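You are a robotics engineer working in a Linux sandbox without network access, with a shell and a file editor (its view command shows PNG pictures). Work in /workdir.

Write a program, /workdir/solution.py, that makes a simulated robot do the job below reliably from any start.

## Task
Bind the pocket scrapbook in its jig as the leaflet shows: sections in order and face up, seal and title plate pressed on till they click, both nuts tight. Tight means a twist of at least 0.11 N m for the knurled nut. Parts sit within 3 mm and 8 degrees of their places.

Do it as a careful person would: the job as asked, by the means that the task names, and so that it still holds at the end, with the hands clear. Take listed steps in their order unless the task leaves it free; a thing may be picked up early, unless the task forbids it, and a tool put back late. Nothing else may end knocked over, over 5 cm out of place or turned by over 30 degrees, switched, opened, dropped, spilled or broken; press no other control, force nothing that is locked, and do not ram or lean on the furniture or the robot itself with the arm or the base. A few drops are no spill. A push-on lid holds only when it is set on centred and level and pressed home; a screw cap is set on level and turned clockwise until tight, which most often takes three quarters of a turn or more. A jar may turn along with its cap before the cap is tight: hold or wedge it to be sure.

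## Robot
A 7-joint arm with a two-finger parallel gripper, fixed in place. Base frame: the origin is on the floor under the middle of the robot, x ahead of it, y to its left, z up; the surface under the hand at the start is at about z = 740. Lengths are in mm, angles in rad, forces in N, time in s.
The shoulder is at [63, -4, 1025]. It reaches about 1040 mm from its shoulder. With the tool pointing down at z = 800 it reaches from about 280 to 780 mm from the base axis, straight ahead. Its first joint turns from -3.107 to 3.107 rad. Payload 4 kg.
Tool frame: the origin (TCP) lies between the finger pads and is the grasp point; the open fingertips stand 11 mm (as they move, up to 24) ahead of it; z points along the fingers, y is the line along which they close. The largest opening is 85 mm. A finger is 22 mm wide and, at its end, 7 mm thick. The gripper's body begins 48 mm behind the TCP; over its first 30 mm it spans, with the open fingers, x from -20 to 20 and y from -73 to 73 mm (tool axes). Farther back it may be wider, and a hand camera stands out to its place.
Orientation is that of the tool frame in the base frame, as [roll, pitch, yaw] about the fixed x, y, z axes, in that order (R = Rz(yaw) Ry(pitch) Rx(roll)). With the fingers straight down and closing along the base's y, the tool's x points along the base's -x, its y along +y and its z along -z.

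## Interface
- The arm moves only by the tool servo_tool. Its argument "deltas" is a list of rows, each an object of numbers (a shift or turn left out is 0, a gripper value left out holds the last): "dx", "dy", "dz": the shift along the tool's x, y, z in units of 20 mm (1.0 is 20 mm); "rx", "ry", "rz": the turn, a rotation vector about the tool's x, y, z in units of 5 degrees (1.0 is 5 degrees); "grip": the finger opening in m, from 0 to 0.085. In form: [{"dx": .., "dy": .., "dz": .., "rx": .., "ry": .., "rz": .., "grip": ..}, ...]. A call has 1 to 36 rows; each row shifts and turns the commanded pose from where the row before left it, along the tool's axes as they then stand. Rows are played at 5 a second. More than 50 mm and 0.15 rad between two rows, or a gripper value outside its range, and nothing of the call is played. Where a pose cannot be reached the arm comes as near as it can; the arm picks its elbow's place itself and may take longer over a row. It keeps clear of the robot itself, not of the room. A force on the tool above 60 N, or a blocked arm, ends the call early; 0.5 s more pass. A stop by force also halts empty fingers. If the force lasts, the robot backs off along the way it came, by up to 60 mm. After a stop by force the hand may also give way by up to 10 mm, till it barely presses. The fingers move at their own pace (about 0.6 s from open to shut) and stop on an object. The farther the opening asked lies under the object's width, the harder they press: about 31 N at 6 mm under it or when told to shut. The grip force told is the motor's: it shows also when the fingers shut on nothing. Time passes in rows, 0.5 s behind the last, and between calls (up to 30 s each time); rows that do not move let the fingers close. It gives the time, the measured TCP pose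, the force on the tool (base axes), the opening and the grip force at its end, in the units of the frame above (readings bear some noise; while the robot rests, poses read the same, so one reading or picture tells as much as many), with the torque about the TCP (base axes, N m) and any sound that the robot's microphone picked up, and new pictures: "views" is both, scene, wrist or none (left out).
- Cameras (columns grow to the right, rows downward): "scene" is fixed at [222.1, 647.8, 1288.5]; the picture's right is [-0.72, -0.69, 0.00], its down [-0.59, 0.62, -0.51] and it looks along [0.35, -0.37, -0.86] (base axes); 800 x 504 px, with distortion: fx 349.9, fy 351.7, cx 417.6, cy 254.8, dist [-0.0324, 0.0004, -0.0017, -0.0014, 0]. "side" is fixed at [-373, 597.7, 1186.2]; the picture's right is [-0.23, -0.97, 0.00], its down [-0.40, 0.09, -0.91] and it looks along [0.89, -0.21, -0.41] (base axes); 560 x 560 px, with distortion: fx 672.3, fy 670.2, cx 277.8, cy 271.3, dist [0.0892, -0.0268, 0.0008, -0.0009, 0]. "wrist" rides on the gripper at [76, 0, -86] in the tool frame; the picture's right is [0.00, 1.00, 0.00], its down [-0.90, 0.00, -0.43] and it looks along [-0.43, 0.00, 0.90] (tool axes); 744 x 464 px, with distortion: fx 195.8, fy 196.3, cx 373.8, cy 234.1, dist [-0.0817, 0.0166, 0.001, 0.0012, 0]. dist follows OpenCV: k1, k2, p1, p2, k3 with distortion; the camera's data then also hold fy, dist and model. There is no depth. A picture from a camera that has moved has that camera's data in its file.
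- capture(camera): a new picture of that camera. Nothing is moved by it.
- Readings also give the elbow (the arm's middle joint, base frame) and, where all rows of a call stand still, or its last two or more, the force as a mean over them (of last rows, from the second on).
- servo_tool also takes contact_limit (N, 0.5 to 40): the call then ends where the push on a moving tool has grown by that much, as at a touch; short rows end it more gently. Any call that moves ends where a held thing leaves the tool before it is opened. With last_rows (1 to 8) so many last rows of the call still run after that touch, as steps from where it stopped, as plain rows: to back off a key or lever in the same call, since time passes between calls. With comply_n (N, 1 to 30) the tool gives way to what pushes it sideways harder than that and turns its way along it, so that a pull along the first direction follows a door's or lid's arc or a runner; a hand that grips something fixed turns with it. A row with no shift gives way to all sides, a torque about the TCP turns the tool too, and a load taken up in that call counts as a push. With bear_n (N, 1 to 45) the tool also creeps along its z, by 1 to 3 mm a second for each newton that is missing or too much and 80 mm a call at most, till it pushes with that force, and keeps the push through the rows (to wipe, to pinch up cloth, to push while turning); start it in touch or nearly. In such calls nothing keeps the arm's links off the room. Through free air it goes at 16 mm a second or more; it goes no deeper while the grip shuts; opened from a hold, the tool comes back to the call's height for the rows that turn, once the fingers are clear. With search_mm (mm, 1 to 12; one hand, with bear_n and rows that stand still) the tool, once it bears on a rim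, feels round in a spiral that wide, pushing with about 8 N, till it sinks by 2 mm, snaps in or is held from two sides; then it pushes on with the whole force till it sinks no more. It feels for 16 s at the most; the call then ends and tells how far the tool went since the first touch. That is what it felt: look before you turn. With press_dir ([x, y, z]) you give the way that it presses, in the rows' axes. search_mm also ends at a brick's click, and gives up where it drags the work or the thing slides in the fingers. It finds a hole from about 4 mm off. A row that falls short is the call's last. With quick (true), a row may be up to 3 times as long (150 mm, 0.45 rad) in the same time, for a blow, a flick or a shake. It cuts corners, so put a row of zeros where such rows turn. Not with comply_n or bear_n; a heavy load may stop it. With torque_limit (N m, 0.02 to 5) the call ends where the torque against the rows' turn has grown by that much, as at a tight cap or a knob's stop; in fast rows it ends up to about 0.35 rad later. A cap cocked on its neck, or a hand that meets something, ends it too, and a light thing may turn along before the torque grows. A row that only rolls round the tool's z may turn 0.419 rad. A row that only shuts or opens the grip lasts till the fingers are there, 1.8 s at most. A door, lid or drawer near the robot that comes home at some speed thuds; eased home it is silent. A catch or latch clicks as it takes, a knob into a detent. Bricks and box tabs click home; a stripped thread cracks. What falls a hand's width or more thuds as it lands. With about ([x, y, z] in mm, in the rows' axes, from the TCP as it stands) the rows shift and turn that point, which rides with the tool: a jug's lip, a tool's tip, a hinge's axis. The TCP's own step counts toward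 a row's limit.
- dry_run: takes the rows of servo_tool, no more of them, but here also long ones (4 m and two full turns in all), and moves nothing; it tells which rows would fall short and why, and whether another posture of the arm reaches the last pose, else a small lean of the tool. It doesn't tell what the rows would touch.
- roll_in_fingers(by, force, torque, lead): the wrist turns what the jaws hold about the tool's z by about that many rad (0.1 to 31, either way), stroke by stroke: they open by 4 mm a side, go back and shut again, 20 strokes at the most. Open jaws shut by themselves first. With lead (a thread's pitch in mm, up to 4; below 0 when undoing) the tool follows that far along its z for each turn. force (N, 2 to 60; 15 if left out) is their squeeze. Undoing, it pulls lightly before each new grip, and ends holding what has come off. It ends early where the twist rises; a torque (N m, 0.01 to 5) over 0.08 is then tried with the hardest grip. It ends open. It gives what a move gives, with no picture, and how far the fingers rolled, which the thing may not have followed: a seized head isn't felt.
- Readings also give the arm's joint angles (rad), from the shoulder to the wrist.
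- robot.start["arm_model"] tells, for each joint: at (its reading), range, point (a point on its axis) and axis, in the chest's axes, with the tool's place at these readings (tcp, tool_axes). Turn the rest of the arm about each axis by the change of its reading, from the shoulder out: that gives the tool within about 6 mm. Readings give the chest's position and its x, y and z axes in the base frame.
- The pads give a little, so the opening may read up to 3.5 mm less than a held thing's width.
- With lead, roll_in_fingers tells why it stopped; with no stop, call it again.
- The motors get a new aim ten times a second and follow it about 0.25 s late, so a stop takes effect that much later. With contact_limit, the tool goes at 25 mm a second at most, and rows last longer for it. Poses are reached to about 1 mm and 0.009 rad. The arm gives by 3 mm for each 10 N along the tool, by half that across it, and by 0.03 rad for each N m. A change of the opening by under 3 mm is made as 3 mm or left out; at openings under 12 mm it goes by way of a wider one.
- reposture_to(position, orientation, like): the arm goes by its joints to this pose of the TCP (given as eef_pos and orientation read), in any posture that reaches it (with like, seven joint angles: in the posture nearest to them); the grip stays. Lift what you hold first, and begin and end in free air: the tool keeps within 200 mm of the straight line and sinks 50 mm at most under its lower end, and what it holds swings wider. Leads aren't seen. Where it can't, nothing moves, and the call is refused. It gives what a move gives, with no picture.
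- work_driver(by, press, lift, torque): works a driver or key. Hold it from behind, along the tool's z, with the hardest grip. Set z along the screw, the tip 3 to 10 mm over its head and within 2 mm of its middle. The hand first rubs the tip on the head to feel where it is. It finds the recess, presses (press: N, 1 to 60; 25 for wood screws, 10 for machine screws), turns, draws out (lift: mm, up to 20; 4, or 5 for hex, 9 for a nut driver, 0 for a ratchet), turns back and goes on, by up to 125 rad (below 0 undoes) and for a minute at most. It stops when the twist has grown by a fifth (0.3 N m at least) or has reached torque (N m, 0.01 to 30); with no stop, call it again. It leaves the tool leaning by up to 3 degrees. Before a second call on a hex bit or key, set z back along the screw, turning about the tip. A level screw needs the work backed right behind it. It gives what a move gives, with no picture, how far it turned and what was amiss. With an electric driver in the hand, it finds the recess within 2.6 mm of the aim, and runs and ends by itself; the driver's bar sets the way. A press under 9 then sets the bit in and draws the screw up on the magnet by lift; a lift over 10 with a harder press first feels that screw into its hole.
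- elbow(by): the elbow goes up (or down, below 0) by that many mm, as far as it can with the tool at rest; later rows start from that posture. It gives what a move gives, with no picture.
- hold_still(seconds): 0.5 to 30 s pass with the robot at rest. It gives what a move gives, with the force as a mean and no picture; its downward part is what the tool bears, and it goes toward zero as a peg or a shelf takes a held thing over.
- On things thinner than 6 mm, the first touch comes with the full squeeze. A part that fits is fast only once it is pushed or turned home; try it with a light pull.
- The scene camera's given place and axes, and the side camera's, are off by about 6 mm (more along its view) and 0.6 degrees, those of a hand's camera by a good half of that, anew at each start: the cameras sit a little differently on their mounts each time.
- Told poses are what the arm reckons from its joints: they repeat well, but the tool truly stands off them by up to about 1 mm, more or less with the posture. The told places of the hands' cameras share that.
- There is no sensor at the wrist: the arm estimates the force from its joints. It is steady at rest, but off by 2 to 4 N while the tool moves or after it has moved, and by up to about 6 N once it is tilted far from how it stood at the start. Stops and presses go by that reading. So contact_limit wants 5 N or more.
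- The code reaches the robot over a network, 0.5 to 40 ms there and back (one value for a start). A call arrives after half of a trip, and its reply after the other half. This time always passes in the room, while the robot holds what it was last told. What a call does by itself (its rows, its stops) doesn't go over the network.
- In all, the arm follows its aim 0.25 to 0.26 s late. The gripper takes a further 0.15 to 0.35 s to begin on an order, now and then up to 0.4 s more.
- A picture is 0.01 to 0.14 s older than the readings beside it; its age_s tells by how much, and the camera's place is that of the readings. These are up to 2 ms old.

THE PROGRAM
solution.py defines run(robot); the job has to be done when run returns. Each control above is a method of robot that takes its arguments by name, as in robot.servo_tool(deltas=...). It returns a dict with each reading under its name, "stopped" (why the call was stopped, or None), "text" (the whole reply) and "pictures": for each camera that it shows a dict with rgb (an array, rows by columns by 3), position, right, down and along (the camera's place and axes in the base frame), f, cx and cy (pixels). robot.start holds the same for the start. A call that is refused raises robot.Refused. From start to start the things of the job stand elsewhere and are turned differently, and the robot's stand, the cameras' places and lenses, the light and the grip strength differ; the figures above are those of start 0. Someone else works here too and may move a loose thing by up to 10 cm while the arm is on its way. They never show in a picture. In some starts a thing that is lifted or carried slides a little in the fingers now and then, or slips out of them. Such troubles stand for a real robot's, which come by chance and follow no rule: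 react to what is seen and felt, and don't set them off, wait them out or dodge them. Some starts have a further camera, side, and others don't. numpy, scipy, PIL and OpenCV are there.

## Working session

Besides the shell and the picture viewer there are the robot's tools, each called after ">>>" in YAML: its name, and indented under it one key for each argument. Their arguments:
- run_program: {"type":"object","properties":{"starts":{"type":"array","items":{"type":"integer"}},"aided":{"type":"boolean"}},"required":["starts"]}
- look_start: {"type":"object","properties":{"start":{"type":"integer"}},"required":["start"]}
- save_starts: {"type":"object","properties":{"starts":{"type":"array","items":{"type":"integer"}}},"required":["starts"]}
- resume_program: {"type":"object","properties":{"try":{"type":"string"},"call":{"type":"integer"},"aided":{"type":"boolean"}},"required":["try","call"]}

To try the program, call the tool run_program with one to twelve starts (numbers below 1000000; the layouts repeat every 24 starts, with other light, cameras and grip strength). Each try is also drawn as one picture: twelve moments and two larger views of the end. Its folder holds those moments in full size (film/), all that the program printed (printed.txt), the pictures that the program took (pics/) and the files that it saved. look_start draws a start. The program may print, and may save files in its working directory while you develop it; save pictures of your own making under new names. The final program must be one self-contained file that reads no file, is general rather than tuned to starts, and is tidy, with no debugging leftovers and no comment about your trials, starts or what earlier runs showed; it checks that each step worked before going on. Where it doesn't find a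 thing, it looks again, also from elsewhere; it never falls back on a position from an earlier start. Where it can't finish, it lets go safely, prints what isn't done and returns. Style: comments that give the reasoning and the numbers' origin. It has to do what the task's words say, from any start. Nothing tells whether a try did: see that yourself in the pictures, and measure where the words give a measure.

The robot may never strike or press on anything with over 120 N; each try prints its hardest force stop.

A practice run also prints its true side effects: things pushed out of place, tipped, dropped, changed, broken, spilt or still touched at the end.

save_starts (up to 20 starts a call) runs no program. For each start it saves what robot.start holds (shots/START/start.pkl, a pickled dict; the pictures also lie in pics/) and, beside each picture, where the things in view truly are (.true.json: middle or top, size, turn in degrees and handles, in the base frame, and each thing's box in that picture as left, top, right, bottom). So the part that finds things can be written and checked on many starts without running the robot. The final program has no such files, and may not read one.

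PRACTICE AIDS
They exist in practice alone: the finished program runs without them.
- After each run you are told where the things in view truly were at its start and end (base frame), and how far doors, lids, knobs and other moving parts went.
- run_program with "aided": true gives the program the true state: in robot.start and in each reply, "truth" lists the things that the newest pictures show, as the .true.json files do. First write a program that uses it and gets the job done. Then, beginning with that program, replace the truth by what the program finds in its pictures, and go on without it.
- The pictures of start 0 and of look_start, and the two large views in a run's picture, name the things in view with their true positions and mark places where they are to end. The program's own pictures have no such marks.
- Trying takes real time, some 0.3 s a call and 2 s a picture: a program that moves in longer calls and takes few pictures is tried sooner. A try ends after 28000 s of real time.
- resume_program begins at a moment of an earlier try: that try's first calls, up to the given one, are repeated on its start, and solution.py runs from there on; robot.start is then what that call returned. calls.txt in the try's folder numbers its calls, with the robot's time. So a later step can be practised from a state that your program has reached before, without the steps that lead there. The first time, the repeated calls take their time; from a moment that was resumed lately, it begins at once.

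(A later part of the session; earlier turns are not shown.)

```bash
cd /workdir && cat src/00_head.py src/20_arm.py src/40_book.py
```

```text
"""Binds the pocket scrapbook."""
import contextlib
import copy
import functools
import itertools
import math
import re

import cv2
import numpy as np
from scipy.optimize import linear_sum_assignment, linprog
from scipy.spatial.transform import Rotation




# ---------------------------------------------------------------- the arm

ROW_MM, ROW_RAD = 20.0, math.radians(5)  # servo_tool's units
MOST_ROWS = 36
SHOULDER = np.array([60.0, 0.0, 1025.0])
WRIST_TO_TCP = 309.5  # from the arm's model, as is the 735 mm of upper arm and forearm together
CAMERA_ON_HAND = np.array([76.0, 0.0, -86.0])
REACH = 720.0  # shoulder to wrist, with the elbow still a little bent
MOST_WRIST_ROLL = math.radians(150)  # the last joint ends at 175 degrees
TOUCH = 6.0  # N; the force reading errs by up to 4 N while the arm moves
HELD_BACK = 2.5  # mm; a free arm ends within half of this of its aim


class Setback(Exception):
    """A step went wrong in a way that another try may mend."""


class Missing(Setback):
    """A part is nowhere to be seen."""


def downward(angle):
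    """Tool axes with the fingers straight down and the camera's side (tool x) at this angle."""
    return np.c_[heading(angle), np.cross(-UP, heading(angle)), -UP]


def stance(pose):
    """A tool pose's roll against the direction away from the shoulder, and its lean in its own axes."""
    axis = np.cross(-UP, pose.R[:, 2])
    lean = unit(axis) * math.atan2(np.linalg.norm(axis), -pose.R[2, 2])
    upright = turn(-lean) @ pose.R
    return wrap(bearing(upright[:, 0]) - bearing(pose.p - SHOULDER)), lean @ upright


def in_reach(tool):
    wrist = tool((0, 0, -WRIST_TO_TCP))
    return (np.linalg.norm(wrist - SHOULDER) <= REACH and level_gap(wrist, SHOULDER) > 230
            and abs(stance(tool)[0]) < MOST_WRIST_ROLL - 0.3 * tool.tilt)


def drawn_in(tool):
    """The same pose, shifted level toward the shoulder as far as it takes to reach it."""
    wrist = tool((0, 0, -WRIST_TO_TCP)) - SHOULDER
    excess = math.hypot(*wrist[:2]) - math.sqrt((REACH + 5) ** 2 - wrist[2] ** 2)
    return tool.shifted(-max(excess, 0.0) * unit(at_height(wrist, 0)))


def between(a, b, step):
    """Poses along the straight line from a to b. The hand rolls the way round that the last joint allows."""
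    (roll_a, lean_a), (roll_b, lean_b) = stance(a), stance(b)
    first = roll_a + bearing(a.p - SHOULDER)
    roll = roll_b - roll_a + wrap(bearing(b.p - SHOULDER) - bearing(a.p - SHOULDER))
    swing = abs(roll) + np.linalg.norm(lean_b - lean_a)
    count = max(1, math.ceil(max(np.linalg.norm(b.p - a.p) / step, swing / 0.13)))  # a row turns 0.15 rad at most
    return [Pose(a.p + s * (b.p - a.p), downward(first + s * roll) @ turn(lean_a + s * (lean_b - lean_a)))
            for s in np.arange(1, count + 1) / count]


class Arm:
    """The controls in terms of poses. aim is the commanded pose, from which the next rows count."""

    def __init__(self, robot):
        self.robot = robot
        self.mount = np.zeros(6)
        self.clicked = False
        self.read(robot.start)
        self.aim = self.pose

    def read(self, reply):
        self.reply = reply
        self.pose = Pose(reply["eef_pos"], Rotation.from_euler("xyz", reply["orientation"]).as_matrix())
        self.opening, self.stopped = reply["opening"], reply.get("stopped") or ""
        self.strained = "out of reach" in reply.get("text", "")
        sounds = "".join(line for line in reply.get("text", "").splitlines() if line.startswith("heard"))
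        self.clicked |= "snap" in sounds or "click" in sounds

    def rows(self, poses):
        rows = []
        for before, after in zip([self.aim] + poses, poses):
            step = np.r_[before.local(after.p) / ROW_MM, turn_vector(before.R.T @ after.R) / ROW_RAD]
            rows.append(dict(zip(("dx", "dy", "dz", "rx", "ry", "rz"), map(float, step))))
        return rows

    def play(self, poses, grip=None, **options):
        """Runs one row a pose. True if it ended at a touch that it was told to feel for."""
        far = not options and max(np.linalg.norm(pose.p - self.aim.p) for pose in poses) > 60
        count = 6 if far and max(pose.tilt for pose in poses) > 0.15 else MOST_ROWS
        for first in range(0, len(poses), count):
            if far:
                self.raise_elbow()
            part = poses[first:first + count]
            rows = self.rows(part)
            if grip is not None:
                rows[0]["grip"] = float(np.clip(grip, 0, 85)) / 1000
            self.read(self.robot.servo_tool(deltas=rows, **options))
            self.aim = self.commanded([self.aim] + part, options)
            if self.stopped and options and "left the tool" not in self.stopped:
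                return True
            if self.stopped or (self.strained and not alike(self.pose, part[-1], 5, 0.05)):
                raise Setback(self.stopped or "the arm can't get there")
        return False

    def swivel(self):
        """The angle by which the elbow stands aside from its highest place."""
        axis = unit(self.pose((0, 0, -WRIST_TO_TCP)) - SHOULDER)
        aside, elbow = unit(np.cross(UP, axis)), self.reply["elbow"] - SHOULDER
        return math.atan2(elbow @ aside, elbow @ np.cross(axis, aside))

    def raise_elbow(self):
        """The elbow drifts aside when the hand leans at long reach, and then the wrist's joints run out."""
        for _ in range(4):
            if abs(self.swivel()) > 0.35:  # what MOST_WRIST_ROLL leaves to spare
                self.read(self.robot.elbow(by=100))

    def flipped(self):
        """Whether the wrist has bent over backward, as it may while the hand leans far."""
        return self.reply["joint angles"][5] < 0

    def straighten(self):
        """Goes into the plain posture, high over the table with the elbow up and the wrist unrolled."""
        away, (swung, leant, *_) = bearing(self.pose.p - SHOULDER), self.reply["joint angles"]
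        # An upper arm that leans back would sweep round into the robot's camera pole, so it is set upright first.
        upright = (315, 110, 0.0, (swung, 0.0, wrap(swung - away), 1.57, 0.0, 1.57, 0.0))
        stretched = (515, 240, -1.24, (away, -0.2, 0.0, 2.0, 0.0, 0.1, 0.0))  # the only way back for a flipped wrist
        plain = (np.clip(level_gap(self.pose.p, SHOULDER), 400, 500), -40, 0.0, (away, 0.3, 0.0, 1.5, 0.0, 1.3, 0.0))
        for out, up, pitch, joints in [upright] * bool(leant < -0.2) + [stretched] * bool(self.flipped()) + [plain]:
            place = SHOULDER + out * heading(away) + up * UP
            with contextlib.suppress(self.robot.Refused):
                self.read(self.robot.reposture_to(position=place.tolist(), orientation=[math.pi, pitch, away],
                                                  like=list(map(float, joints))))
                self.aim = self.pose

    def commanded(self, poses, options):
        """Where the robot counts on from after a call along these poses."""
        if "row's line" in self.stopped:
            path = [pose for a, b in zip(poses, poses[1:]) for pose in between(a, b, 0.2)]
            return min(path, key=lambda pose: np.linalg.norm(pose.p - self.pose.p))
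        last, gap = poses[-1], np.linalg.norm(poses[-1].p - self.pose.p)
        if "contact_limit" in options and gap > HELD_BACK and not (self.stopped or self.strained):
            return last
        if self.stopped or "bear_n" in options or gap > 5:
            return self.pose
        # The readings scatter about the commanded pose; leaning toward them keeps small errors from adding up.
        return last.nudged(0.4 * np.r_[self.pose.p - last.p, turn_vector(self.pose.R @ last.R.T)])

    def move(self, *goals, step=35.0, **options):
        """Goes through the goals, step mm a row, and rests for a row so that a picture shows the last pose."""
        poses = [self.aim]
        for goal in goals:
            poses += map(drawn_in, between(poses[-1], goal, step))
        return self.play(poses[1:] + poses[-1:], **options)

    def feel(self, goal, step=3.0):
        """Goes slowly up or down to the goal; True if something was met. In the last 5 mm that only holds it back."""
        return self.move(goal, step=step, contact_limit=TOUCH) or abs(self.pose.p[2] - goal.p[2]) > HELD_BACK

    def rise(self, by, step=20.0):
        self.move(self.aim.shifted(by * UP), step=step)

    def settle(self, goal, within=0.4):
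        """The joints stick and come to rest up to 1 mm off, elsewhere after each new approach of 3 mm or more."""
        for _ in range(6):
            self.move(goal.shifted(3 * UP), goal)
            twist = abs(turn_vector(self.pose.R @ goal.R.T)[2])
            if level_gap(self.pose.p, goal.p) + 20 * twist < within:
                break

    def grip(self, opening):
        self.play([self.aim], grip=opening)

    def bear(self, force, **options):
        self.play([self.aim] * 4, bear_n=force, **options)

    def wipe(self, way, force):
        """Slides the fingertips this way over what they touch, pressing down on it."""
        self.play(between(self.aim, self.aim.shifted(way), 4.0), bear_n=force, press_dir=list(-self.aim.R[2]))

    def roll(self, **options):
        self.read(self.robot.roll_in_fingers(**options))
        self.aim = self.pose

    def look(self):
        picture = self.robot.capture(camera="wrist")["pictures"]["wrist"]
        return View(picture, self.mount, self.pose, self.opening)


# ---------------------------------------------------------------- the book in its jig

class Book:
    """pose is the middle of the back cover's underside; it has 0.6 mm of play in the jig."""

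    def __init__(self, pose):
        self.pose = pose
        self.layers = []  # what lies on the posts, from the back cover up
        self.emblems = []
        self.nuts = []  # the posts that have one

    @property
    def top(self):
        return sum(part.thick for part in self.layers)

    def stand_at(self, pose):
        self.pose = Pose.level(at_height(pose.p, JIG_TOP), pose.yaw)

    def seat(self, part):
        """Where the part goes next."""
        place = POSTS[len(self.nuts), :2] if part is NUT else part.place
        return self.pose @ Pose((*place, self.top + part.thick))

    def height_at(self, points, margin=0.0):
        """The top of the jig or the book, widened by margin, under each point; 0 beside them."""
        x, y, _ = np.moveaxis(self.pose.local(points), -1, 0)
        wide, long = np.abs(x) - margin, np.abs(y) - margin
        tops = [JIG_TOP * ((wide < 50) & (long < 75)),
                (JIG_TOP + BRACKET_HEIGHT) * ((wide < 37) & (long < 63) & (np.abs(y) + margin > 36))]
        if self.layers:
            boards = sum(part.thick for part in self.layers if part is not STRIP)
            tops.append((JIG_TOP + boards) * ((wide < 28) & (long < 54)))
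            tops += [(JIG_TOP + boards + part.thick) * (np.abs(x - part.place[0]) < part.half[0] + margin)
                     * (np.abs(y - part.place[1]) < part.half[1] + margin)
                     for part in self.emblems + [STRIP] * (STRIP in self.layers)]
            tops += [(JIG_TOP + POST_HEIGHT) * (np.hypot(x - px, y - py) < margin + (8 if k < len(self.nuts) else 2.5))
                     for k, (px, py, _) in enumerate(POSTS)]
        return np.max(tops, 0)

    def shape(self, eye):
        """The posts count most; what lies on them, and the jig, may be half a millimetre off."""
        jig = jig_shape(eye)
        if not self.layers:
            return jig
        middles = jig.points.mean(1)
        sight = (eye - middles) / (eye[2] - middles[:, 2:])
        passing = middles + sight * (np.linspace(6, max(self.top, 6), 8)[:, None, None] - middles[:, 2:])
        hidden = ((np.abs(passing[..., 0]) < 29) & (np.abs(passing[..., 1]) < 55)).any(0)
        outlines = [jig.only(~hidden).moved(0, 0.15), posts_shape(eye, self.top + 1, POST_HEIGHT - 5)]
        for layer in range(len(self.layers) - 1 - (self.layers[-1] is STRIP), len(self.layers)):
            part = self.layers[layer]
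            origin = np.array([*part.place, sum(p.thick for p in self.layers[:layer + 1])])
            rim = part.board(eye - origin) if part is BACK else rectangle(part.half).upper_rim(eye - origin)
            outlines.append(rim.moved(origin, 0.4))
        return joined(outlines)

    def fit(self, views, guess):
        return Fit(views, self.shape, guess, (3, 3, 0.7, 0.001, 0.001, 0.05))

    def bears_out(self, fit):
        """Whether a fit shows the book about where it was. Stray edges give a support of 0.35 at the most."""
        return fit.support > 0.5 and alike(fit.pose, self.pose, 3.5, 0.04)

    def search(self, views):
        """The best fit within 200 mm of where it stood."""
        outlines = [(JIG_PLATE + JIG_BRACKETS if self.top < 15 else JIG_PLATE, 1.0)]
        outlines += [(rectangle(BACK.half), self.top)] * bool(self.layers)
        guesses, yaws = [self.pose], self.pose.yaw + half_turn(3) - math.pi / 2
        for view, (outline, height) in itertools.product(views, outlines):
            plan = Plan(view, at_height(self.pose.p, JIG_TOP + height), 270, 1.3)
            guesses += [pose.at_height(JIG_TOP) for pose in plan.matches(outline, yaws, 0.2, 25, 4)]
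        fits = [Fit(views, self.shape, guess, (5, 5, 0.7, 0.001, 0.001, 0.1), (8, 5, 3, 2, 1.5)) for guess in guesses]
        return max(fits, key=lambda fit: fit.support * min(fit.shown, 0.7))

    def on_posts(self, part, pose):
        """Whether the posts go through the holes of a board at this pose."""
        seat, own = self.seat(part), POSTS - (*part.place, 0)
        return all(level_gap(hole, post) < 3 for hole, post in zip(part.nearest(pose, seat)(own), seat(own)))

    def explains(self, part, pose, eye):
        """Whether what looks like a loose part at this pose, seen from eye, is rather the jig or the book."""
        under = pose(part.underside())
        if (self.height_at(under, -4) - under[:, 2]).max() > 6:
            return True
        if pose.p[2] < min(self.height_at(pose.p, -3), JIG_TOP + self.top) - 2:
            return True
        top = JIG_TOP + self.top
        if part in (NUT, *NUT.upset):
            sight = [self.pose.local(pose.along_sight(eye, z).p) for z in np.linspace(top, JIG_TOP + POST_HEIGHT, 4)]
            return any(level_gap(point, post) < 9 for point in sight for post in POSTS)
        return part in BOARDS and level_gap(pose.along_sight(eye, top).p, self.pose.p) < 8 and pose.p[2] < top + 2.5
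```

```bash
cd /workdir && cat src/50_stock.py src/57_grasp.py
```

```text
# ---------------------------------------------------------------- the loose parts on the table

# What is known to be free, in the jig's frame: the table goes on some way beyond the racks at either side, and
# the leaflet leans back from about 170 mm behind the jig.
RACKS_END, FREE_SIDE, FREE_FRONT, FREE_BACK = 330.0, 410.0, -185.0, 170.0
RACK_SLOTS = box_corners((-88, 0, 88), (-70, 70), (0,))  # each row lies on two rails, 39 mm off its middle


def table_colour(view, jig):
    """The bare table's colour, which stands for the light and the camera's colour cast."""
    rgb, seen, _ = view.plan(Pose(at_height(jig.p, TABLE), jig.R), (380, 170), 2.0)
    rgb = cv2.GaussianBlur(rgb, (0, 0), 1)
    rough = cv2.GaussianBlur(np.abs(cv2.Laplacian(rgb.mean(-1), cv2.CV_32F)), (0, 0), 2)
    high, low = rgb.max(-1), rgb.min(-1)
    return np.median(rgb[seen & (high < 235) & (low > 0.68 * high) & (rough < np.percentile(rough[seen], 40))], 0)


def looks(view, pose, table):
    """What tells the boards apart, and how far this picture can be trusted with it (0 to 1).

    Pale paper burns out in full light, so only the shadiest third of the margin and of the page is used.
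    """
    rgb, seen, points = view.plan(pose, (24, 49), 1.0)
    x, y, _ = np.moveaxis(pose.local(points), -1, 0)
    margin, page = seen & (x < -13) & (np.abs(np.abs(y) - 35) > 6), seen & (x > -8)
    if margin.sum() < 150 or page.sum() < 600:
        return np.zeros(len(LOOKS_SPREAD)), 0.0
    colour = np.log((np.clip(rgb, 0, 255) + 8) / (table + 8)).astype(np.float32)

    def blurred(region, mm):
        mask = np.repeat(region[..., None], 3, -1).astype(np.float32)
        return cv2.GaussianBlur(colour * mask, (0, 0), mm) / (cv2.GaussianBlur(mask, (0, 0), mm) + 1e-6)

    def shadiest(region, mm):
        light = blurred(region, mm).mean(-1)
        return region & (light <= np.percentile(light[region], 35))

    shady_margin, shady_page = shadiest(margin, 2), shadiest(page, 10)
    paper = np.median(colour[shady_margin], 0)
    printing = (colour - blurred(page, 4))[shady_page]
    strength = np.sqrt((printing ** 2).mean()) + 0.002
    ink, hues = printing.mean(1) / strength, (printing[:, ::2] - printing[:, 1:2]) / strength
    features = np.r_[paper[::2] - paper[1], paper.mean(), hues.std(0), ink @ hues / len(ink),
                     (ink ** 3).mean() / (ink.std() + 0.01) ** 3, math.log(strength)]
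    white = (rgb[shady_page].min(-1) > 240).mean()
    clipped = np.mean([(rgb[region].max(-1) > 250).mean() for region in (shady_margin, shady_page)])
    near = min(1.0, 200 / np.linalg.norm(view.camera.p - pose.p))
    return features, (1 - white) * (1 - 0.7 * clipped) * near ** 2


# Each board's looks run from the first row, in shade, to the second, in glare. Columns: the paper's red and blue
# against its green, and its lightness; how much the print varies in red and blue; how these go with its darkness;
# how sparse the print is, and how strong. All but the sparseness stem from logarithms of the colours.
LOOKS = np.array([
    [(0.06, 0.03, -0.26, 0.43, 0.18, -0.07, -0.05, -1.02, -2.29),  # road map
     (0.03, 0.10, 0.47, 0.96, 0.30, -0.23, -0.17, -2.08, -3.33)],
    [(1.06, -0.37, -0.68, 0.72, 0.29, -0.62, 0.24, -0.42, -1.33),  # marbled
     (0.44, -0.11, 0.09, 0.73, 0.38, -0.60, 0.30, -0.82, -2.38)],
    [(-0.26, -0.26, -0.61, 0.58, 0.33, -0.15, 0.24, -1.69, -2.67),  # ledger
     (-0.20, -0.11, 0.33, 1.33, 0.14, -0.81, 0.05, -2.02, -3.23)],
    [(0.23, -1.25, -0.38, 0.13, 0.71, -0.10, 0.51, -1.33, -1.73),  # bus ticket
     (-0.03, -0.08, 0.40, 0.35, 0.47, -0.26, 0.42, -1.44, -2.48)],
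    [(0.29, 0.41, -0.78, 0.53, 0.42, 0.10, -0.27, -0.18, -1.76),  # postage
     (0.17, 0.33, 0.34, 0.68, 0.42, 0.51, -0.33, -1.29, -1.90)],
    [(0.12, -0.16, 0.01, 0.08, 0.17, -0.05, 0.13, -3.75, -2.52),  # music
     (0.01, 0.09, 0.38, 0.28, 0.82, -0.22, 0.63, -2.80, -2.00)],
    [(-0.48, 0.27, -0.39, 0.52, 0.25, 0.42, -0.17, -1.10, -2.00),  # blue patterned
     (-0.30, 0.13, 0.40, 1.21, 0.20, 0.85, -0.12, -1.63, -3.08)],
    [(0.56, -0.92, -0.38, 0.59, 1.26, -0.15, 0.36, -3.59, -1.84),  # moth
     (0.08, -0.20, 0.25, 0.32, 0.61, -0.20, 0.21, -3.68, -2.05)],
    [(0.10, -0.06, -1.06, 0.21, 0.26, -0.05, 0.10, -1.58, -2.54),  # dictionary
     (0.05, 0.05, 0.20, 0.11, 0.12, -0.02, 0.01, -2.17, -3.06)],
    [(0.44, 0.11, -0.12, 0.42, 0.46, -0.12, 0.28, -2.86, -2.40),  # shell
     (0.02, 0.11, 0.44, 0.57, 0.53, -0.49, 0.38, -3.09, -2.84)],
    [(-0.23, -0.10, -1.27, 0.12, 0.23, -0.05, 0.20, -0.85, -1.58),  # front cover
     (-0.20, -0.08, -0.78, 0.21, 0.67, -0.19, 0.55, -1.17, -1.42)],
])
LOOKS_SPREAD = np.array((0.04, 0.05, 0.29, 0.06, 0.08, 0.05, 0.06, 0.51, 0.34))


def misfit(features):
    """For each board, how unlike it these looks are. One stray feature counts for little."""
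    offset, span = (features - LOOKS[:, 0]) / LOOKS_SPREAD, (LOOKS[:, 1] - LOOKS[:, 0]) / LOOKS_SPREAD
    glare = np.clip((offset * span).sum(-1) / (span ** 2).sum(-1), -0.15, 1.15)
    return 3 * np.log1p((offset - glare[:, None] * span) ** 2 / 5).sum(-1)


MOST_DOUBT = 25.0  # true sightings stay under 20
CLEAR_LEAD = 12.0  # of a naming over the next best; good pictures give 15 to 60


class Track:
    """A thing seen on the table, and what all its pictures say."""

    def __init__(self, pose):
        self.pose, self.quality = pose, 0.0
        self.strikes = 0  # close looks and grips that didn't bear it out
        self.failed = []  # tool poses and openings with which it wasn't seen or couldn't be taken
        # Until a picture shows its print, it is a poor likeness of every board.
        self.misfits, self.weight = np.full(len(BOARDS), 1.2), 0.1

    def learn(self, features, weight):
        # The best pictures count far more than the many from afar.
        self.misfits, self.weight = self.misfits + weight ** 2 * misfit(features), self.weight + weight ** 2

    def doubt(self, part):
        doubt = 20 * (1 - self.quality) + 5 * self.strikes
        if part in BOARDS:  # what it is more like some other board counts twice
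            doubt += (2 * self.misfits[BOARDS.index(part)] - self.misfits.min()) / self.weight
        return doubt


class Stock:
    """The parts that still lie about. The boards share one list, and are told apart all together."""

    def __init__(self, book, table):
        self.book, self.table = book, table
        self.layout = book.pose  # where the jig stood at first, which tells where the table is free
        self.boards = []
        self.others = {form: [] for part in (BACK, PLATE, SEAL, STRIP, NUT) for form in (part, *part.upset)}
        self.last_seen = None  # the last pose of the part in work, if it is no longer where it was laid out
        self.disturbed = set()  # parts that the jaws have closed on, or that were sought in vain
        self.bare = []  # free points of the table
        self.racks = []
        self.tray, self.stand = [], []  # the tops of the emblems' tray and of the strip's stand, once these are seen

    def tracks(self, part):
        return self.others.get(part, self.boards)

    def note(self, view, part, centre, half, rests):
        """Searches a picture for parts of this kind, and returns the tracks of those seen."""
        seen, eye = [], view.camera.p
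        aimed_at = [track for track in self.tracks(part) if level_gap(track.pose.p, centre) < 10]
        fits = part.sightings(view, centre, half, rests, [track.pose for track in aimed_at], bool(self.last_seen))
        for fit in part.distinct([fit for fit in fits if self.possible(part, fit.pose, eye)], eye):
            features, weight = looks(view, fit.pose, self.table) if part in BOARDS else (None, 0.0)

            def same(track):
                contrary = weight and weight * (misfit(features)[track.misfits.argmin()] - misfit(features).min())
                return (level_gap(track.pose.p, fit.pose.p) < part.spacing and track not in seen
                        and (alike(track.pose, fit.pose, 6, 0.1) or contrary < 4))

            track = next(filter(same, self.tracks(part)), None)
            if track is None:
                if self.off_table(view, part, fit.pose):
                    continue
                track = Track(self.last_seen or self.layout)
                self.tracks(part).append(track)
            if track in aimed_at or fit.quality > track.quality:
                track.pose, track.quality = part.nearest(fit.pose, track.pose), max(track.quality, fit.quality)
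            if weight:
                track.learn(features, weight * fit.quality)
            seen.append(track)
        return seen

    def possible(self, part, pose, eye):
        """Only the book is high enough to prop a part up steeply, or far over the racks. A small part lies on it or not."""
        prop = self.book.height_at(pose.p, 2 if part.small else max(part.half))
        if part.small:
            highest = max(prop, RAILS) + part.thick + 8
        else:
            highest = JIG_TOP + POST_HEIGHT + 15 if prop else RAILS + 25
        return (TABLE - 5 < pose.p[2] < highest and pose.tilt < (1.3 if prop else 0.45)
                and not self.book.explains(part, pose, eye))

    def doubts(self, part):
        """The wanted parts of this kind, and a row of doubts for each: about every track, then about having none."""
        wanted = [board for board in BOARDS if board not in self.book.layers] if part in BOARDS else [part]
        rows = [[track.doubt(p) for track in self.tracks(part)] + [MOST_DOUBT] * len(wanted) for p in wanted]
        return wanted, np.array(rows, ndmin=2)

    def named(self, part):
        """The track of each part of this kind that has one."""
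        tracks, (wanted, doubts) = self.tracks(part), self.doubts(part)
        return {p: tracks[column] for p, column in zip(wanted, linear_sum_assignment(doubts)[1]) if column < len(tracks)}

    def unclear(self):
        """The tracks that would get other names, or lose theirs, at little cost."""
        doubts, tracks = self.doubts(BOARDS[0])[1], set()
        rows, columns = linear_sum_assignment(doubts)
        for row, column in zip(rows, columns):
            changed = doubts.copy()
            changed[row, column if column < len(self.boards) else slice(len(self.boards), None)] = 1e3
            others = linear_sum_assignment(changed)[1]
            if changed[rows, others].sum() - doubts[rows, columns].sum() < CLEAR_LEAD or column >= len(self.boards):
                tracks.update(columns[columns != others], others[columns != others])
        return [track for k, track in enumerate(self.boards) if k in tracks]

    def likeliest(self, part):
        """The form in which the part most likely lies, and its track; None if it has none."""
        found = [(form, track) for form in (part, *part.upset) if (track := self.named(form).get(form))]
        return min(found, key=lambda pair: pair[1].doubt(pair[0]) + 5 * (pair[0] is not part), default=None)

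    def lying(self):
        """All parts that are known to lie about, with their tracks."""
        loose = [part for part in (BACK, PLATE, SEAL, STRIP) if part not in self.book.layers + self.book.emblems]
        pairs = [*self.named(BOARDS[0]).items(), *filter(None, map(self.likeliest, loose)),
                 *((form, track) for form in (NUT, *NUT.upset) for track in self.tracks(form))]
        return [(part, track) for part, track in pairs if track.strikes < 2]

    def blocks(self, without):
        """The tops of the racks, stands and parts, as poses and half sizes, but for the part seen at one place."""
        floors = [(rack.at_height(RACK_FLOOR), (122, 123)) for rack in self.racks]
        rails = [(rack.at_height(RAILS) @ Pose((0, y, 0)), (120, 4)) for rack in self.racks for y in (-109, -31, 31, 109)]
        parts = [(track.pose, part.half) for part, track in self.lying() if level_gap(track.pose.p, without) > 8]
        return floors + rails + self.tray + self.stand + parts

    def put(self, part, track, pose):
        track.pose, track.strikes, track.failed = pose, 0, []
        self.tracks(part).append(track)

    def forget(self, part, track):
        self.tracks(part).remove(track)

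    def start_over(self, part):
        """Drops the tracks that were given up, so that a new search judges those places afresh."""
        self.disturbed.add(part)
        for form in (part, *part.upset):
            self.tracks(form)[:] = [track for track in self.tracks(form) if track.strikes < 2]

    def note_tray(self, plate):
        """A title plate that lies as it was laid out tells where the tray is. The seal is on it, the same way up."""
        if not self.last_seen and abs(plate.p[2] - PLATE.thick - RAILS) < 1.5:
            self.others[SEAL] = [Track(plate @ Pose((-64, 0, SEAL.thick - PLATE.thick)))]
            self.tray = [((plate @ Pose((-32, 0, 0))).at_height(TRAY), (50, 23))]

    def note_stand(self, strip):
        """The strip is laid out across the two rails of its stand, which are wider than itself."""
        if STRIP not in self.disturbed and STRIP.resting(strip) == RAILS + STRIP.thick:
            top = Pose.level(at_height(strip.p, RAILS), strip.yaw)
            self.stand = [(top.at_height(RACK_FLOOR), (15, 27)), *((top @ Pose((0, y, 0)), (15, 4)) for y in (-23, 23))]

    def note_racks(self):
        """Each of the two racks stands where its slots suit the most boards."""
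        points, self.racks = np.array([track.pose.p for track in self.named(BOARDS[0]).values()]), []
        while len(points) >= 3:
            racks = [Pose.level(point, self.layout.yaw + yaw) @ Pose(-slot)
                     for point, slot, yaw in itertools.product(points, RACK_SLOTS, np.arange(-0.9, 0.9, 0.01))]
            gaps = np.array([np.linalg.norm((rack(RACK_SLOTS)[:, None] - points)[..., :2], axis=-1).min(0) for rack in racks])
            chosen = np.minimum(gaps, 8).sum(1).argmin()
            if (gaps[chosen] < 8).sum() < 3:
                return
            self.racks.append(racks[chosen])
            points = points[gaps[chosen] >= 8]

    def table_top(self, view, centre, half):
        """Points at the table's height round centre, and how far (mm) each lies inside the bare table."""
        plan = Plan(view, at_height(centre, TABLE), half, 2.0)
        hue = np.log(cv2.GaussianBlur(np.maximum(plan.rgb, 0), (0, 0), 1.5) + 8) - np.log(self.table + 8)
        bare = plan.seen & (plan.steepness < 0.05) & (np.ptp(hue, axis=-1) < 0.2)
        room = plan.step * cv2.distanceTransform(np.pad(bare, 1).astype(np.uint8), cv2.DIST_L2, 5)[1:-1, 1:-1]
        # The leaflet, a wall and the floor are as plain as the table, but don't join up with what lies round the racks.
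        patches = cv2.connectedComponents((room > 3).astype(np.uint8))[1]
        x, y, _ = np.moveaxis(self.layout.local(plan.points), -1, 0)
        round_racks = (room > 3) & (np.abs(x) < RACKS_END) & (FREE_FRONT + 35 < y) & (y < FREE_BACK)
        return plan.points, room * np.isin(patches, patches[round_racks])

    def note_bare(self, view):
        """Notes points of the table, between the racks' front and back, with room for a board."""
        points, room = (grid[::10, ::10] for grid in self.table_top(view, view.camera.p, 480))
        self.bare += [point for point in points[room > 64] if np.all(np.abs(self.layout.local(point)[:2]) < (560, 130))]

    def off_table(self, view, part, pose):
        """Whether this is on the leaflet or beyond the table's edge: so far out, a real part has the table round it."""
        if FREE_FRONT < self.layout.local(pose.p)[1] < FREE_BACK:
            return False
        foot = pose.along_sight(view.camera.p, TABLE).p
        points, room = self.table_top(view, foot, 300)
        return (room[np.abs(np.linalg.norm(points - foot, axis=-1) - max(part.half) - 13) < 8] > 0).mean() < 0.25


# ---------------------------------------------------------------- choosing a grasp

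FINGER_HALF = 11.0
PITCHES = either_way(3, 6, *range(10, 51, 5))
LEAST_COVER = 1.2  # mm of a part's edge that the pads need


@functools.cache
def hand_points(opening):
    """Points all over the hand, a few mm apart, in the tool frame: gripper, camera housing and wrist."""
    wrist = np.array([48 * heading(k * math.pi / 4) + z * UP for k in range(8) for z in (-110, -310)])
    hulls = hand_hulls(opening) + [box_corners((50, 100), (-25, 25), (-75, -130)), wrist]
    points = np.vstack([(hull[:, None] * share + hull * (1 - share)).reshape(-1, 3)
                        for hull in hulls for share in np.linspace(0, 0.5, 5)])
    return np.vstack([*hulls, points[np.unique(np.round(points / 4), axis=0, return_index=True)[1]]])


@functools.cache
def tip_points(opening):
    across = np.array([0, 4, 7.5]) + opening / 2
    return box_corners(np.linspace(-FINGER_HALF, FINGER_HALF, 7), np.r_[across, -across], (fingertip(opening),))


class Relief:
    """A map of the heights round a point: all that is known to lie there but the part at that point, widened by a cell."""

    CELL, CELLS = 1.5, 170

    def __init__(self, stock, centre):
        steps = np.arange(-self.CELLS, self.CELLS + 1) * self.CELL
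        points = box_corners(steps + centre[0], steps + centre[1], (JIG_TOP,))
        tops = [stock.book.height_at(points)]
        tops += [box_height(pose, half, points) for pose, half in stock.blocks(centre)
                 if level_gap(pose.p, centre) < 260 + max(half)]
        self.heights = cv2.dilate(np.maximum(np.max(tops, 0), TABLE).reshape(len(steps), -1), np.ones((3, 3)))
        self.corner = points[0, :2]

    def at(self, points):
        cells = np.clip(np.round((points[..., :2] - self.corner) / self.CELL).astype(int), 0, 2 * self.CELLS)
        return self.heights[cells[..., 0], cells[..., 1]]

    def depth(self, points):
        """How deep (mm) the deepest of these points lies in something; below 0 if all are clear."""
        return (self.at(points) - points[..., 2]).max()

    def settled(self, part, pose, inset):
        """The pose that a part sinks to: on the plane, lowest at its middle, that clears all under it but its rim."""
        under = pose(part.underside(inset))
        rows = np.c_[np.ones(len(under)), under[:, :2] - under[:, :2].mean(0)]
        z, *slope = linprog((1, 0, 0), -rows, -self.at(under), bounds=(None, None)).x
        lean = unit(np.array([slope[1], -slope[0], 0])) * math.atan(math.hypot(*slope))
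        sunk = Pose(at_height(pose.p, z + part.thick), turn(lean) @ turn(UP * pose.yaw))
        return sunk if sunk.p[2] < pose.p[2] + 2 else pose

    def slide(self, part, pose, way, inset):
        """The poses that a part takes every 5 mm as it is drawn this way, up to where it would bump into something."""
        pose = self.settled(part, pose, inset)
        for _ in range(30):
            under, after = pose(part.underside(inset)), self.settled(part, pose.shifted(5 * way), inset)
            bumps = (self.at(under + 7 * way) > np.maximum(self.at(under), under[:, 2]) + 2).any()
            if bumps or after.p[2] > pose.p[2] + 0.3:
                return
            yield (pose := after)


class Grasp:
    """A way to hold a part. tool is the tool's pose in the part's frame.

    A pitch (about the line on which the jaws close) or a roll leans the hand back toward the robot, for parts
    that an upright hand can't reach, or away from what a part leans on.
    """

    def __init__(self, part, side, pitch, roll, shift, slack):
        pitched = downward(side) @ turn((0, math.radians(pitch), 0))
        R = pitched @ turn((math.radians(roll), 0, 0))
        higher, corner = part.width / 2 * abs(R[2, 1]), FINGER_HALF * abs(pitched[2, 0])
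        depth = max(part.thick - part.tips, higher + 4 - part.stands)
        # Leaning fingers meet the part with their lowest corner, so they go on till that is at its middle.
        tip = np.array([*part.grip_at, -depth]) + shift * heading(side) + FINGER_HALF * at_height(pitched[:, 2], 0)
        self.part, self.side = part, side
        self.width = part.width * math.cos(math.radians(roll))
        self.opening = min(round(self.width + 2 * slack), 85)
        self.tool = Pose(tip - R[:, 2] * fingertip(self.width), R)
        self.way_out = UP - 0.5 * at_height(pitched[:, 2], 0) + math.tan(math.radians(roll)) * pitched[:, 1]
        self.cover = part.stands + depth - higher + 0.75 * corner  # how much of the edge the higher pad has
        self.stroke = part.stands + depth + higher + corner  # from where the lower one clears the part
        self.room = 0.0  # under the fingertips, once they are shut
        self.upright = abs(pitch) <= part.most_pitch and abs(roll) <= part.most_roll and abs(shift) <= part.most_shift
        self.back = self.upright * (64 if part.small else 35)  # mm; this starts the camera more nearly over the part

    def over(self, pose, height=0.0, back=0.0):
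        """The tool's pose on its way in to a part at pose."""
        return pose @ self.tool.shifted(height * self.way_out - back * heading(self.side))

    def way_in(self, pose):
        """Poses down a slope and then straight down, so near together that no corner of the book fits between them."""
        slope = [self.over(pose, 30 + share * (50 if self.part.small else 45), share * self.back)
                 for share in np.linspace(1, 0, 7)]
        return slope + [self.over(pose, height) for height in (18, 10, 4, 0)]

    def keep_clear(self, pose, relief):
        """Takes the part higher up where the fingertips would meet something."""
        tips = self.over(pose)(np.vstack([tip_points(self.opening), tip_points(round(self.width))]))
        room = -relief.depth(tips)
        if self.part.small:  # whatever it lies on is likely to be wider
            room = min(room, pose.local(tips)[:, 2].min() + self.part.thick)
        lift = max(0.5 - room, 0.0)
        self.tool, self.cover, self.room = self.tool.shifted(lift * UP), self.cover - lift, room + lift

    def spin_for(self, seat):
        """The seat, turned as the part allows, that suits the wrist best; None if the hand can't get there."""
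        seats = [seat.spun(spin) for spin in self.part.spins]
        seats = [s for s in seats if self.upright and in_reach(self.over(s)) and in_reach(self.over(s, 50))]
        return min(seats, key=lambda s: abs(stance(self.over(s))[0]), default=None)


def crowding(tools, opening, point, stock, headroom=15.0):
    """How far (mm) the hand stands out of the space known to be free, when it works at this point."""
    points, at = hand_points(opening), stock.layout.local(point)
    hand = np.vstack([stock.layout.local(tool(points)) for tool in tools])
    height = hand[:, 2] + JIG_TOP - TABLE
    beside = np.abs(hand[:, 0]).max() - max(FREE_SIDE, abs(at[0]) + 25)
    behind = (hand[:, 1] - 0.5 * height).max() - max(FREE_BACK, at[1] + 15)
    low = RAILS + headroom - TABLE - height[np.tile(points[:, 2] < -40, len(tools))].min()  # the body over the racks
    return max(beside, 0) + max(behind, 0) + 10 * max(low, 0)


def choose_grasp(part, pose, stock, relief, failed=(), most=150.0):
    """The easiest grasp on a part at pose, best one that can take it straight to the book; None if there is none.

    Costs are in degrees of pitch, up to most. failed holds tool poses and openings that came to nothing.
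    """
    rolls = [roll for roll in part.rolls if abs(roll) <= part.most_level_roll + math.degrees(pose.tilt)]
    choices = [(abs(pitch) + 3 * abs(roll) + shift ** 2 / 100 + 3 * (part.slack - slack), side, pitch, roll, shift, slack)
               for side, pitch, roll, shift, slack
               in itertools.product(part.sides, PITCHES, rolls, part.shifts, (part.slack, 2.5))]
    chosen, least = None, most
    for cost, *choice in sorted(choices):
        if cost >= least:
            break
        grasp = Grasp(part, *choice)
        if not in_reach(grasp.over(pose)):
            continue
        grasp.keep_clear(pose, relief)
        tool = grasp.over(pose)
        if grasp.cover < LEAST_COVER + 0.5 or not in_reach(grasp.over(pose, 25)):
            continue
        cost += abs(stance(tool)[0]) + 15 * max(3.8 - grasp.cover, 0)
        cost += 25 * (grasp.spin_for(stock.book.seat(part)) is None)  # it would have to be set down and taken again
        for other, opening in failed:  # with the hand turned half round, the fingers come to the same places
            apart = level_gap(tool.p, other.p) / 20 + np.linalg.norm(np.cross(tool.R[:, 1:].T, other.R[:, 1:].T))
            cost += ramp(apart + abs(opening - grasp.opening) / 8, 1, 0) * (20 + 5 * tool.R[:, 0] @ other.R[:, 0])
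        for back, extra in ((grasp.back, 0), (0, 20)):
            if cost + extra < least:
                grasp.back = back
                way = grasp.way_in(pose)
                extra += crowding([way[0], way[-1]], grasp.opening, pose.p, stock)
                if cost + extra < least and all(relief.depth(step(hand_points(grasp.opening))) < 0.5 for step in way[::-1]):
                    chosen, least = grasp, cost + extra
                    break
    return chosen
```

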